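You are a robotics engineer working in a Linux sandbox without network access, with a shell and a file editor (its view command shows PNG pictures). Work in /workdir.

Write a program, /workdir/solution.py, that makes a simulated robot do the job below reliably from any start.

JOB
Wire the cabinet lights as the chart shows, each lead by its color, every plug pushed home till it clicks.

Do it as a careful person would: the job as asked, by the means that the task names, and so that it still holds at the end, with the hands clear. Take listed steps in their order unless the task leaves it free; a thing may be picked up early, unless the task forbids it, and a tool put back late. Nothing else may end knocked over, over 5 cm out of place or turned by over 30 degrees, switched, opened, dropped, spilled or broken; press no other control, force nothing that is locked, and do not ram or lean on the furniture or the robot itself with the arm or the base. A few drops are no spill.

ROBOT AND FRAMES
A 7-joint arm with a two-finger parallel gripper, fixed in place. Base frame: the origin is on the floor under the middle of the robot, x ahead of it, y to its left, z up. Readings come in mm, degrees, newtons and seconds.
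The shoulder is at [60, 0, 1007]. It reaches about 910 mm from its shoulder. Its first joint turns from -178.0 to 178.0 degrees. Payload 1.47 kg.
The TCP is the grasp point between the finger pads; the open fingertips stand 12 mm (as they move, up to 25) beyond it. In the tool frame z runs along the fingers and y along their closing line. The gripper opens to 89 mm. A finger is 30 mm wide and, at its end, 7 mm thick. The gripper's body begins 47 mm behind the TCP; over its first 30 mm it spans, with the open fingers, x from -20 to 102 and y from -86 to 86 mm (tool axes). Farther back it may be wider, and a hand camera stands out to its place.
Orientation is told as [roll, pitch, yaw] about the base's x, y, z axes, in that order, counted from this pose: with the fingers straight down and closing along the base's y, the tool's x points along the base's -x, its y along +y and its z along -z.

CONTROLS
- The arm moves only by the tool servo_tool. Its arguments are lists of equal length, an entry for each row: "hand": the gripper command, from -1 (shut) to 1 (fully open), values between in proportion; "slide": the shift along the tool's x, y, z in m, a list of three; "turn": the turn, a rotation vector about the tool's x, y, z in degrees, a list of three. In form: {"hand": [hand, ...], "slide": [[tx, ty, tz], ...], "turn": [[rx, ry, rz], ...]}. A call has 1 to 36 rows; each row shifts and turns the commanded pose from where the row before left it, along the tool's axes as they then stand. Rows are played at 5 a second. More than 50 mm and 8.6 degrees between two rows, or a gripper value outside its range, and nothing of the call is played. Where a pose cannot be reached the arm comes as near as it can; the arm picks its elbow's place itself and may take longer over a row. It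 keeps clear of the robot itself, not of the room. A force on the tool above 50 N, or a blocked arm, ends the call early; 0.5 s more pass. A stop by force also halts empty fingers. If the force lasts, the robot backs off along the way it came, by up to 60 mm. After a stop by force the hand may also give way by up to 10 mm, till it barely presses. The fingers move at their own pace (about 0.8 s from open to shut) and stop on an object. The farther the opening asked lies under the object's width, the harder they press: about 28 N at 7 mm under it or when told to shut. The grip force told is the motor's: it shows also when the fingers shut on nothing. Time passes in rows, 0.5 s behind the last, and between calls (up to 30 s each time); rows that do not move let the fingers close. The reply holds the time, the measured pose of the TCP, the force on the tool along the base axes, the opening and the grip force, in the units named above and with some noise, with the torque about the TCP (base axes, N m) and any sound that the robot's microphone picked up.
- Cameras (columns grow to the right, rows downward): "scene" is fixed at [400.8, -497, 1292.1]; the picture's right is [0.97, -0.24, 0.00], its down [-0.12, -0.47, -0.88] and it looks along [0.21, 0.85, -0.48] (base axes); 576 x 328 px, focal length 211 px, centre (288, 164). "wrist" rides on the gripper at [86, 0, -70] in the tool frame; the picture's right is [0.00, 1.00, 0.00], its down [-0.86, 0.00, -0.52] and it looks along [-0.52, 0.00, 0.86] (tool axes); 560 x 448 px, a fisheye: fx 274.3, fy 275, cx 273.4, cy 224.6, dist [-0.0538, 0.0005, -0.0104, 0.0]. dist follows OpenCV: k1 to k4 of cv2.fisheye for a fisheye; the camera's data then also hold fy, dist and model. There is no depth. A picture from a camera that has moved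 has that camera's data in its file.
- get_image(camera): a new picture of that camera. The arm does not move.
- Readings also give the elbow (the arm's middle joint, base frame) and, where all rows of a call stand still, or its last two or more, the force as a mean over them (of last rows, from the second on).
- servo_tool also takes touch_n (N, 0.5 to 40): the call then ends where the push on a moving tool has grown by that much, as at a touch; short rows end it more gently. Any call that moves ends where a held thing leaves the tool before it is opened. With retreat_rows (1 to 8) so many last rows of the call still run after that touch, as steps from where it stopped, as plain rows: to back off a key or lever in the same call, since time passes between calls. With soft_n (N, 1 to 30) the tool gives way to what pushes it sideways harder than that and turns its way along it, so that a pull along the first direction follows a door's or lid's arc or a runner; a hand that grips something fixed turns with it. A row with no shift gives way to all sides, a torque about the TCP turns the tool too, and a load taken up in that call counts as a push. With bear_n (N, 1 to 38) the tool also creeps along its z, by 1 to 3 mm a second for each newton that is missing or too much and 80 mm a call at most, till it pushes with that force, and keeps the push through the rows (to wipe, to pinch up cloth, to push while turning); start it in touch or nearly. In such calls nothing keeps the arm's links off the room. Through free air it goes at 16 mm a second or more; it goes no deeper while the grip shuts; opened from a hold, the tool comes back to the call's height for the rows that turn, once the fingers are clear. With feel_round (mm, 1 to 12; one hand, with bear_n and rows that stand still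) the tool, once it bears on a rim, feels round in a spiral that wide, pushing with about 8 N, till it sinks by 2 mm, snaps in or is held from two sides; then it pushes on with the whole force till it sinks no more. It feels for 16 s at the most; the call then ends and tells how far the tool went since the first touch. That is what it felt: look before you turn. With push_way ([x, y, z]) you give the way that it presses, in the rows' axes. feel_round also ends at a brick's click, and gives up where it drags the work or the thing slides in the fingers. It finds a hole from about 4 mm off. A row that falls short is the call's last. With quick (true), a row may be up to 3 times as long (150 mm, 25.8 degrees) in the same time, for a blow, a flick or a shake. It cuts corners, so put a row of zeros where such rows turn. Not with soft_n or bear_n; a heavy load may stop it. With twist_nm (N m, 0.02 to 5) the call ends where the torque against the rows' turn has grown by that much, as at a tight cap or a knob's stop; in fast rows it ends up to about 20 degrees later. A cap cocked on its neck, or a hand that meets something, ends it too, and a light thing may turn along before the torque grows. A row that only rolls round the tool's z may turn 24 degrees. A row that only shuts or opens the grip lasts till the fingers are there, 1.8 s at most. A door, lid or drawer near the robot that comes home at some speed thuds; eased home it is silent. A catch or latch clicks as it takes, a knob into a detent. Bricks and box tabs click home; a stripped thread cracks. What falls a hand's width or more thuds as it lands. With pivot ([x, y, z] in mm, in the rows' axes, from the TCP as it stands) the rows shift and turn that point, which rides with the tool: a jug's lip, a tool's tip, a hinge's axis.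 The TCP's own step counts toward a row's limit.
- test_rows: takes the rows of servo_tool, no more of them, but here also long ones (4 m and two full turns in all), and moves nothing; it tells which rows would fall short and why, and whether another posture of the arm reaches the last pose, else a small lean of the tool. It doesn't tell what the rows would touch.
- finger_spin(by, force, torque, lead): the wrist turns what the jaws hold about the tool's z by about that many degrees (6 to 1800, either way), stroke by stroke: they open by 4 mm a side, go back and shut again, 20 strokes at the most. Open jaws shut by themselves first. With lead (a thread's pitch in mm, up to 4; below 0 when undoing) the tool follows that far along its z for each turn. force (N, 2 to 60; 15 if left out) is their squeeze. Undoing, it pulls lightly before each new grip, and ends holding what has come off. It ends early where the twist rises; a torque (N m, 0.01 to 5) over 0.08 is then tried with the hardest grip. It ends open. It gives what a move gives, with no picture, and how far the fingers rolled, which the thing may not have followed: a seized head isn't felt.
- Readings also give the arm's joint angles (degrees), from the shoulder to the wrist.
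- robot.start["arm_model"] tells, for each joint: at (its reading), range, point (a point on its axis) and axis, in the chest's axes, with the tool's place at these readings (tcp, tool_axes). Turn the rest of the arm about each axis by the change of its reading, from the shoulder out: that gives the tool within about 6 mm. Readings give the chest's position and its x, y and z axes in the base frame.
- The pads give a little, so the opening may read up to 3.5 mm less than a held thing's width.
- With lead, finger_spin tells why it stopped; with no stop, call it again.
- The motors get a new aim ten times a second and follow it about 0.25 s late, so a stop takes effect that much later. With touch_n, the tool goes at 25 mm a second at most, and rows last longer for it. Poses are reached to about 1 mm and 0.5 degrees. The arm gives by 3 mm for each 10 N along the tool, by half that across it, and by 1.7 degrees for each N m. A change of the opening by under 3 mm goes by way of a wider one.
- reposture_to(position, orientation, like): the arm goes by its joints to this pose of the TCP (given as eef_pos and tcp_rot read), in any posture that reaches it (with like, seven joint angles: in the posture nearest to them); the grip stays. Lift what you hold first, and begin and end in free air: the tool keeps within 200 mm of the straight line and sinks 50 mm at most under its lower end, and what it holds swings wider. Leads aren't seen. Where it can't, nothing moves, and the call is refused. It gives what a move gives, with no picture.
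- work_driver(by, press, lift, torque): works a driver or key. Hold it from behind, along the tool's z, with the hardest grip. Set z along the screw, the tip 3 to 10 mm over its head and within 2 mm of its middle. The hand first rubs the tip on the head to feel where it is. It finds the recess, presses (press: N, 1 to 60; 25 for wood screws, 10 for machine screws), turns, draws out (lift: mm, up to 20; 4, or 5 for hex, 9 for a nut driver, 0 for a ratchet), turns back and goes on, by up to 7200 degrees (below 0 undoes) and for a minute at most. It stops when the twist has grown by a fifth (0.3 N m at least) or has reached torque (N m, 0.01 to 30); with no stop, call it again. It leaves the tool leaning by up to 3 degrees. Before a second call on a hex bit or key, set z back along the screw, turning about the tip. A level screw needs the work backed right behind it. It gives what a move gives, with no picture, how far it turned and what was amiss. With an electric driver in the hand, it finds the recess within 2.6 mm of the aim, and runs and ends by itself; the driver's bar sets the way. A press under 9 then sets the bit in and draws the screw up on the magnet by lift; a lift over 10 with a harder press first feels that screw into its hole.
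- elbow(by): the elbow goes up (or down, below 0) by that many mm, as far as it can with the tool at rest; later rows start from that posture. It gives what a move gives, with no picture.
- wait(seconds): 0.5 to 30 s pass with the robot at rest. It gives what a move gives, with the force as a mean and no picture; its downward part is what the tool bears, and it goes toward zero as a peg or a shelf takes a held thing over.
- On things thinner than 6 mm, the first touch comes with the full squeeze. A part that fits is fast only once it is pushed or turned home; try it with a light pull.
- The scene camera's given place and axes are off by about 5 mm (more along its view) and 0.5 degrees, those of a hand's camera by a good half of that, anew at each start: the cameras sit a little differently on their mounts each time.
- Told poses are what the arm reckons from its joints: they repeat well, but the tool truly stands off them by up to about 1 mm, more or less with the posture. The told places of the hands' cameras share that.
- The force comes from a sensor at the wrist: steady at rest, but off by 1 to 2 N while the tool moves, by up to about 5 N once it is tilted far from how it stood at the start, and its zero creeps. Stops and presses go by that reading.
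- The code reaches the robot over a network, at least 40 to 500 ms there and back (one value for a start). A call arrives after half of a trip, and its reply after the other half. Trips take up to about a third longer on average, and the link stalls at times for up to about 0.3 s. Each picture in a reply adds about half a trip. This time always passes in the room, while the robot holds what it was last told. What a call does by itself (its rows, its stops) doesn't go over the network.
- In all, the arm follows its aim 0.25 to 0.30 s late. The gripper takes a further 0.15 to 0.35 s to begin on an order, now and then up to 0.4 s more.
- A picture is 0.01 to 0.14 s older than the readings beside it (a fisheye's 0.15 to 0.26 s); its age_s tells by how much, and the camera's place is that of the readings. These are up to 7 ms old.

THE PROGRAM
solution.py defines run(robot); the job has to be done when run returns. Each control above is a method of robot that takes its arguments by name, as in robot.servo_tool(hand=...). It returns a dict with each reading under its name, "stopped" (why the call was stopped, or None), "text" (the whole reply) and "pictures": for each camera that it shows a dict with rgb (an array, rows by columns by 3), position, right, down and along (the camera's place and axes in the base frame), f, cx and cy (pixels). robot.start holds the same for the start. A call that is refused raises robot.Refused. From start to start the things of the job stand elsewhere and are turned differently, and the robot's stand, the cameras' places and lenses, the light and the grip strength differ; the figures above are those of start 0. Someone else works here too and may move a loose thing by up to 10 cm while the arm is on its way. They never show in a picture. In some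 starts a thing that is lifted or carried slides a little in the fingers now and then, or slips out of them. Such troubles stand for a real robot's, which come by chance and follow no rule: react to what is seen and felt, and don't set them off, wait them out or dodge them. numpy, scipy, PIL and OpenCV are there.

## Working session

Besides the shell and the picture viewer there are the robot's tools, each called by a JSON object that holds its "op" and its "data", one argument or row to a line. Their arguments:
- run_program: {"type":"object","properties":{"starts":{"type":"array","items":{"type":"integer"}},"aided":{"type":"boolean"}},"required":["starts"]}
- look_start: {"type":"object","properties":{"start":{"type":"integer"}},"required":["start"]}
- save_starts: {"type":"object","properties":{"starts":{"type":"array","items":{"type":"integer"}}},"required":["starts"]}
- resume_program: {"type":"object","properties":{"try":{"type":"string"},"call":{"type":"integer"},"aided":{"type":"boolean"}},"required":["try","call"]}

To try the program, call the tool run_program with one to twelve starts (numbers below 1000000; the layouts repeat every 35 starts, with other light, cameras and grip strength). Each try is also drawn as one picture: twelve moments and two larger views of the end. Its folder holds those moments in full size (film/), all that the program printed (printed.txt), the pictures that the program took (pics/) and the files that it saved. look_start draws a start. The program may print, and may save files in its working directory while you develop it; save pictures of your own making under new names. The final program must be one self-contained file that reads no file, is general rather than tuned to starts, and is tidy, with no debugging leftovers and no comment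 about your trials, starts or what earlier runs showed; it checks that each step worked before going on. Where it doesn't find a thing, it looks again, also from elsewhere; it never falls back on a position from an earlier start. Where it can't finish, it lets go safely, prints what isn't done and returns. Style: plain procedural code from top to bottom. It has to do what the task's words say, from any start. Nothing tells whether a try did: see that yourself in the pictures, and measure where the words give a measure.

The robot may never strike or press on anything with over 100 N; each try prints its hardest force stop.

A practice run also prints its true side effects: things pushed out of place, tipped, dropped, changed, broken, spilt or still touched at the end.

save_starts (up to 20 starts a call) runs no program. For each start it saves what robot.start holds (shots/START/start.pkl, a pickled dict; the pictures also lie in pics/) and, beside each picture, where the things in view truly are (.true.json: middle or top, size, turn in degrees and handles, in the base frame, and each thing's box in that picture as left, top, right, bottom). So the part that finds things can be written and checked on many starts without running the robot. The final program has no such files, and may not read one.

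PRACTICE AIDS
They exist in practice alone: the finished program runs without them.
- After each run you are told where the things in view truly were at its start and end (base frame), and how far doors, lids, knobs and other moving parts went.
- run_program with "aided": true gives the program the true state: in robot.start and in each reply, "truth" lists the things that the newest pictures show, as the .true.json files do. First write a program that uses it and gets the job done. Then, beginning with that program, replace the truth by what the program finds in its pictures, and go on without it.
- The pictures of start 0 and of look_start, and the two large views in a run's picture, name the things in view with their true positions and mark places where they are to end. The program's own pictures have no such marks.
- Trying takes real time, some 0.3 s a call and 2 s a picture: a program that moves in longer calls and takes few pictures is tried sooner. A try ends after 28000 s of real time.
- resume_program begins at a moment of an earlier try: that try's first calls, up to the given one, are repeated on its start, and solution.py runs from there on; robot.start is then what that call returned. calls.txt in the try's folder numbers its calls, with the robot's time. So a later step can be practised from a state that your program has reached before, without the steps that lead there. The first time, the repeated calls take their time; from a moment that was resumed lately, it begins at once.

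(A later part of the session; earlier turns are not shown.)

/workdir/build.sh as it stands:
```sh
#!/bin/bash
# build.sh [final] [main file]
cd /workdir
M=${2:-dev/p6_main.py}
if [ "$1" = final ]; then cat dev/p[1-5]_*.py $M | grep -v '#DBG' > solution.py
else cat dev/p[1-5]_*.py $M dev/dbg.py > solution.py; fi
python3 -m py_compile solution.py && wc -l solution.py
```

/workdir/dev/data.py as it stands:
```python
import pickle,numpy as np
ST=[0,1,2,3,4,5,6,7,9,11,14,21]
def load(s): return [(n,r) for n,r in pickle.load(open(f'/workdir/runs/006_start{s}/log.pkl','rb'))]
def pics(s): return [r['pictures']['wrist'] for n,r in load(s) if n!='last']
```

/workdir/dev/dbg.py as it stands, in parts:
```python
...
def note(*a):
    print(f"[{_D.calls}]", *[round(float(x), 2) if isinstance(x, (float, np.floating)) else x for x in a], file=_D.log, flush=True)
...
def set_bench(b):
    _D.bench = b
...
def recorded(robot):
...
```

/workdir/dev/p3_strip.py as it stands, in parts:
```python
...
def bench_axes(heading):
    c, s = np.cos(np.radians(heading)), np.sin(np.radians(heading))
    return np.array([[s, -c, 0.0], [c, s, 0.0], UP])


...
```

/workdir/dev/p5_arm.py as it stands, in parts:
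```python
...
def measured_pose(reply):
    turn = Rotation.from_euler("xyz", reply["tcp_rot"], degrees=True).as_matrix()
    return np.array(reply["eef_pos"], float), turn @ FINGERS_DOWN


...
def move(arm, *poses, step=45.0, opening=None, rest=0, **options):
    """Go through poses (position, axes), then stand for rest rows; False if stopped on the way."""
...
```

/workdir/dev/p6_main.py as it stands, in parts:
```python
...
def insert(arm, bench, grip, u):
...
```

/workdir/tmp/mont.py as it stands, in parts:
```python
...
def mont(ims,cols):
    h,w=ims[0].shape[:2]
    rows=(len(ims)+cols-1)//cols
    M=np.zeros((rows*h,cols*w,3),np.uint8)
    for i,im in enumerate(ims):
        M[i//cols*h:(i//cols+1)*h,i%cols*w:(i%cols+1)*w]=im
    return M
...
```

```bash
cd /workdir && cat > dev/e5.py <<'E'
def run(robot):
    robot = recorded(robot)
    position, axes = measured_pose(robot.start)
    arm = SimpleNamespace(robot=robot, reply=robot.start, position=position, axes=axes, hand=-1.0, mount=np.zeros(6), clicks=0)
    bench = SimpleNamespace(origin=position.copy(), heading=45.0, axes=bench_axes(45.0)); set_bench(bench)
    home = position.copy()
    def to(u, v, z, **k): 
        return move(arm, (home + np.array([u, v, z]) @ bench.axes, axes), **k)
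    note("slow push")
    for v in np.arange(3, 22, 1.5):
        to(0, v, 0, step=2, rest=1)
    note("pull")
    for v in np.arange(15, -12, -1.5):
        to(0, v, 0, step=2, rest=1)
        if 'heard' in arm.reply: break
    to(0, -4, 0, step=4, rest=1)
    for du, dz in [(0,0),(1.5,0),(0,2),(-3,0),(0,-3),(4.5,0)]:
        note("offset", du, dz)
        to(du, -1, dz, step=4, rest=1)
        to(du, 20, dz, step=2, rest=1, touch_n=24)
        if arm.reply["stopped"]: home = home
        to(du, 14, dz, step=3, rest=1)
        to(du, -8, dz, step=3, rest=1)
E
./build.sh dbg dev/e5.py
```

```text
451 solution.py
```

{"op": "resume_program", "data": {
  "try": "007_start0",
  "call": 30,
  "aided": true
}}

```text
start 0: the program ran to its end; ended at 121 s after 46 calls; force stops 0; side effects: lights yellow lead b is still touched; picture: runs/009_start0/film.png
truly, at the start (base frame, mm): red lead middle [200.0, 539.0, 743.0]; red plug middle [193.0, 662.0, 747.0], turned -29.0 degrees; red plug middle [308.0, 597.0, 747.0], turned -29.0 degrees; green lead middle [382.0, 306.0, 743.0]; green plug middle [425.0, 423.0, 747.0], turned -52.0 degrees; green plug middle [506.0, 319.0, 747.0], turned -52.0 degrees; yellow lead middle [432.0, 254.0, 744.0]; yellow plug middle [451.0, 376.0, 747.0], turned -42.0 degrees; yellow plug middle [549.0, 287.0, 747.0], turned -42.0 degrees; blue lead middle [520.0, 137.0, 743.0]; blue plug middle [577.0, 246.0, 747.0], turned -60.0 degrees; blue plug middle [643.0, 131.0, 747.0], turned -60.0 degrees
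truly, at the end (base frame, mm): red lead middle [200.0, 539.0, 743.0]; green lead middle [382.0, 306.0, 743.0]; green plug middle [425.0, 423.0, 747.0], turned -52.0 degrees; green plug middle [506.0, 319.0, 747.0], turned -52.0 degrees; yellow lead middle [476.0, 261.0, 750.0]; yellow plug middle [453.0, 376.0, 747.0], turned -31.0 degrees; yellow plug middle [602.0, 318.0, 776.0], turned -45.0 degrees; blue lead middle [520.0, 137.0, 743.0]; blue plug middle [577.0, 246.0, 747.0], turned -60.0 degrees; blue plug middle [643.0, 131.0, 747.0], turned -60.0 degrees; wiring chart middle [704.0, 596.0, 873.0], turned -46.0 degrees; leg tube middle [873.0, 74.0, 791.0], turned -45.0 degrees; leg tube middle [810.0, 11.0, 791.0], turned -45.0 degrees; leg socket middle [739.0, -60.0, 758.0], turned -45.0 degrees; holder block middle [873.0, 11.0, 752.0], turned -45.0 degrees
```

```bash
cd /workdir && cut -c1-300 runs/009_start0/log.txt | sed 's/  \. servo//; s/j -\?[0-9]* [0-9]*//'
```

```text
[0] slow push
[1]  3  t=49.2 [-0.   3.  -0.1] [0.0, -2.6, 44.7] F [ 0.1 -0.8 -0.3] w 14.0 27.8  
[2]  2  t=50.2 [-0.9  4.6  0.1] [0.1, -2.6, 44.9] F [-2.2 -1.8  0.7] w 14.0 27.5  
[3]  2  t=51.3 [-1.1  5.6  0.1] [0.1, -2.5, 44.9] F [-2.1 -3.4  1.1] w 14.0 27.3  
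[4]  2  t=52.3 [-0.9  6.3 -0.1] [0.1, -2.5, 44.9] F [-2.5 -4.2  1.3] w 14.0 28.2  
[5]  2  t=53.3 [-0.9  7.3  0.2] [0.1, -2.4, 44.8] F [-2.3 -5.6  1.7] w 14.0 27.9  
[6]  2  t=54.4 [-0.9  8.4  0.3] [0.2, -2.4, 44.9] F [-3.3 -8.6  4.2] w 14.0 27.6  
[7]  2  t=55.4 [-0.9  9.1  0.4] [0.2, -2.3, 44.9] F [ -3.4 -10.5   5.2] w 14.0 27.4  
[8]  2  t=56.5 [-0.8 10.7  0.6] [0.2, -2.3, 44.9] F [-2.9 -8.6  4.3] w 14.0 28.1  
[9]  2  t=57.5 [-0.7 12.6  0.2] [0.2, -2.4, 44.9] F [-3.3 -8.8  4.3] w 14.0 27.3  {'heard': 'snap'}
[10]  2  t=58.5 [-1.  13.3  0.3] [0.2, -2.3, 44.9] F [ -4.  -11.2   5. ] w 14.0 27.7  
[11]  2  t=59.6 [-1.  13.3  0.3] [0.2, -2.3, 44.9] F [ -4.2 -13.2   5.7] w 14.0 27.9  
[12]  2  t=60.6 [-0.9 13.5  0.2] [0.3, -1.9, 44.8] F [ -4.7 -18.    7.4] w 14.0 28.1  
[13]  2  t=61.6 [-0.9 13.6  0.1] [0.3, -1.7, 44.8] F [ -5.4 -21.2   8.7] w 14.0 27.7  
[13] pull
[14]  5  t=63.3 [-1.  13.4 -0.2] [0.2, -2.2, 44.8] F [-2.9 -5.7  2.1] w 14.0 27.4  
[15]  2  t=64.3 [-0.8 13.4 -0.2] [0.1, -2.4, 44.8] F [-2.1 -2.   1. ] w 14.0 27.9  
[16]  2  t=65.3 [-0.9 13.2 -0.3] [0.1, -2.8, 44.8] F [-1.5  3.5 -1.3] w 14.0 27.3  
[17]  2  t=66.4 [-0.8 13.2 -0.4] [0.1, -2.9, 44.9] F [-1.5  5.4 -2. ] w 14.0 27.5  
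[18]  2  t=67.4 [-0.8 12.5 -0.5] [0.0, -3.0, 44.9] F [-1.3  7.9 -3.4] w 14.0 26.8  
[19]  2  t=68.5 [-1.1 10.7 -0.5] [0.0, -3.0, 44.8] F [-0.8  7.6 -3.7] w 14.0 28.4  
[20]  2  t=69.5 [-1.   9.8 -0.6] [0.0, -3.0, 44.9] F [-1.1  7.7 -3.6] w 14.0 27.3  
[21]  2  t=70.5 [-1.   4.5 -0.4] [0.1, -2.6, 44.9] F [-2.3 -0.2  0.3] w 14.0 27.9  {'heard': 'pop'}
[22]  4  t=72.0 [ 0.1 -4.1 -0.1] [0.0, -2.6, 44.7] F [ 0.1 -0.4  0. ] w 14.0 27.5  
[22] offset 0 0
[23]  2  t=73.0 [ 0.1 -1.2 -0.5] [0.0, -2.6, 44.7] F [ 0.1 -0.4 -0.3] w 14.0 27.9  
[24]  12 {'touch_n': 24} t=76.0 [-0.9 13.6  0. ] [0.2, -1.7, 44.8] F [ -3.8 -17.    6.6] w 14.0 28.2  {'heard': 'snap'}
[25]  4  t=77.5 [-1.  13.3 -0.3] [0.1, -2.4, 44.8] F [-1.9 -3.   1.2] w 14.0 28.2  
[26]  9  t=79.9 [ 0.  -7.6 -0.5] [0.0, -2.6, 44.7] F [ 0.1 -0.2 -0.5] w 14.0 27.8  {'heard': 'pop'}
[26] offset 1.5 0
[27]  3  t=81.2 [ 1.9 -0.4 -0.2] [0.0, -2.6, 44.7] F [-0.2 -0.4  0.1] w 14.0 28.3  
[28]  12 {'touch_n': 24} t=84.4 [-0.8 13.8  0. ] [0.4, -1.6, 44.9] F [-0.4 -2.5  1.9] w 14.0 28.0  {'stopped': "stopped in row 12: the force on the tool changed by as much as was asked; the commanded pose now lies on the row's line, as far along as the tool got", 'heard': 'snap', 's
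[29]  2  t=85.5 [-0.9 13.4 -0.4] [0.0, -2.4, 44.8] F [-3.6 -6.   3.5] w 14.0 28.2  
[30]  9  t=87.9 [ 1.1 -7.2 -1.2] [0.0, -2.5, 44.8] F [-0.1 -0.2  0.2] w 14.0 27.7  {'heard': 'pop'}
[30] offset 0 2
[31]  3  t=89.1 [-0.4 -0.1  1.3] [0.0, -2.5, 44.8] F [ 0.3 -0.6 -0.2] w 14.0 28.5  
[32]  12 {'touch_n': 24} t=92.2 [-0.6 13.8  0.2] [0.2, -1.6, 44.9] F [ -3.  -16.1   4.8] w 14.0 28.2  {'heard': 'snap'}
[33]  4  t=93.6 [-0.7 13.6  0. ] [0.1, -2.1, 44.9] F [-1.3 -5.1  0.4] w 14.0 27.7  
[34]  9  t=96.1 [ 0.3 -7.4  1.2] [0.0, -2.5, 44.8] F [ 0.1 -0.4 -0.4] w 14.0 28.2  {'heard': 'pop'}
[34] offset -3 0
[35]  3  t=97.3 [-2.5  0.1 -1.1] [0.0, -2.5, 44.8] F [ 0.2 -0.2  0.1] w 14.0 27.6  
[36]  12 {'touch_n': 24} t=100.3 [-0.9 13.9 -0.1] [0.0, -1.7, 44.8] F [ -0.6 -18.7   7.7] w 14.0 27.8  {'heard': 'snap'}
[37]  4  t=101.8 [-1.1 13.6 -0.3] [-0.1, -2.3, 44.7] F [ 1.8 -4.2  2.1] w 14.0 27.7  
[38]  9  t=104.2 [-2.8 -6.8 -1.2] [0.0, -2.5, 44.8] F [ 0.2 -0.5 -0.2] w 14.0 27.7  {'heard': 'pop'}
[38] offset 0 -3
[39]  4  t=105.7 [-0.  -0.1 -4.7] [0.0, -2.5, 44.8] F [ 0.1 -0.3 -0.1] w 14.0 28.6  
[40]  12 {'touch_n': 24} t=108.3 [ 1.1  4.9 -8.3] [0.2, -0.9, 44.8] F [ 0.  -2.3  0.5] w 14.0 27.4  {'stopped': "stopped in row 10: the force on the tool changed by as much as was asked; the commanded pose now lies on the row's line, as far along as the tool got", 'stopped in row 10
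[41]  5  t=109.9 [ 1.1  5.2 -8.5] [0.3, -1.1, 44.5] F [ -1.2 -19.2   1.2] w 14.0 27.7  
[42]  9  t=112.4 [-0.2 -7.4 -3.4] [0.2, -2.7, 44.7] F [ 0.4 -0.1 -0.3] w 14.0 28.0  
[42] offset 4.5 0
[43]  4  t=113.8 [ 4.6 -0.2 -0.6] [0.2, -2.7, 44.7] F [-0.1 -0.4 -0.3] w 14.0 27.9  
[44]  12 {'touch_n': 24} t=116.4 [ 5.7  5.  -2.8] [0.4, -1.2, 44.5] F [-0.1 -2.1  0.4] w 14.0 27.8  {'stopped': "stopped in row 10: the force on the tool changed by as much as was asked; the commanded pose now lies on the row's line, as far along as the tool got", 'stopped in row 10
[45]  5  t=118.0 [ 5.8  5.5 -3.3] [0.1, -1.1, 44.4] F [ -1.7 -21.4   4.4] w 14.0 27.5  
[46]  9  t=120.5 [ 4.5 -6.9 -0.7] [0.0, -2.6, 44.5] F [-0.1 -0.4 -0.3] w 14.0 28.0  
```

```bash
cd /workdir && cat > tmp/c.py <<'E'
import sys;sys.path.insert(0,'dev');sys.path.insert(0,'tmp')
from data import *;from mont import mont;import cv2
ims=[]
for s in [0,1,3]:
    P=pics(s)
    for k in [1,4,7]: ims.append(P[k]['rgb'][:,:,::-1])
cv2.imwrite('tmp/show.png',mont(ims,3))
E
python3 tmp/c.py; python3 -c "
import json
for s in (1,21,28):
  for cam in ('scene','wrist'):
    for t in json.load(open(f'shots/{s}/pics/000_{cam}.true.json'))['things']:
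        if 'chart' in t['name']: print(s,cam,t)
"; ls tmp pics | head -60
```

```text
1 scene {'name': 'wiring chart', 'centre': [690.0, 587.0, 873.0], 'size': [420.0, 193.0, 265.0], 'yaw': -53.0, 'tilt': 0, 'foot_top_z': [740.0, 1005.0], 'box': [305, 81, 386, 148]}
1 wrist {'name': 'wiring chart', 'centre': [690.0, 587.0, 873.0], 'size': [420.0, 193.0, 265.0], 'yaw': -53.0, 'tilt': 0, 'foot_top_z': [740.0, 1005.0], 'box': [269, 202, 532, 413]}
21 scene {'name': 'wiring chart', 'centre': [548.0, 605.0, 873.0], 'size': [420.0, 193.0, 265.0], 'yaw': -51.0, 'tilt': 0, 'foot_top_z': [740.0, 1005.0], 'box': [60, 42, 273, 235]}
21 wrist {'name': 'wiring chart', 'centre': [548.0, 605.0, 873.0], 'size': [420.0, 193.0, 265.0], 'yaw': -51.0, 'tilt': 0, 'foot_top_z': [740.0, 1005.0], 'box': [312, 70, 547, 399]}
28 scene {'name': 'wiring chart', 'centre': [727.0, 532.0, 873.0], 'size': [420.0, 193.0, 265.0], 'yaw': -58.0, 'tilt': 0, 'foot_top_z': [740.0, 1005.0], 'box': [207, 108, 288, 176]}
28 wrist {'name': 'wiring chart', 'centre': [727.0, 532.0, 873.0], 'size': [420.0, 193.0, 265.0], 'yaw': -58.0, 'tilt': 0, 'foot_top_z': [740.0, 1005.0], 'box': [256, 225, 530, 430]}
pics:

tmp:
c.py
col.py
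col2.py
fing.py
lay.py
m_scene0.png
m_scene1.png
m_wrist0.png
m_wrist1.png
mont.py
o0.png
o1.png
o2.png
obs.pkl
ortho0.py
pf.py
pl.py
reach.py
show.png
show.py
st.py
st2.py
strips.pkl
tri.py
tri2.py
v.py
```

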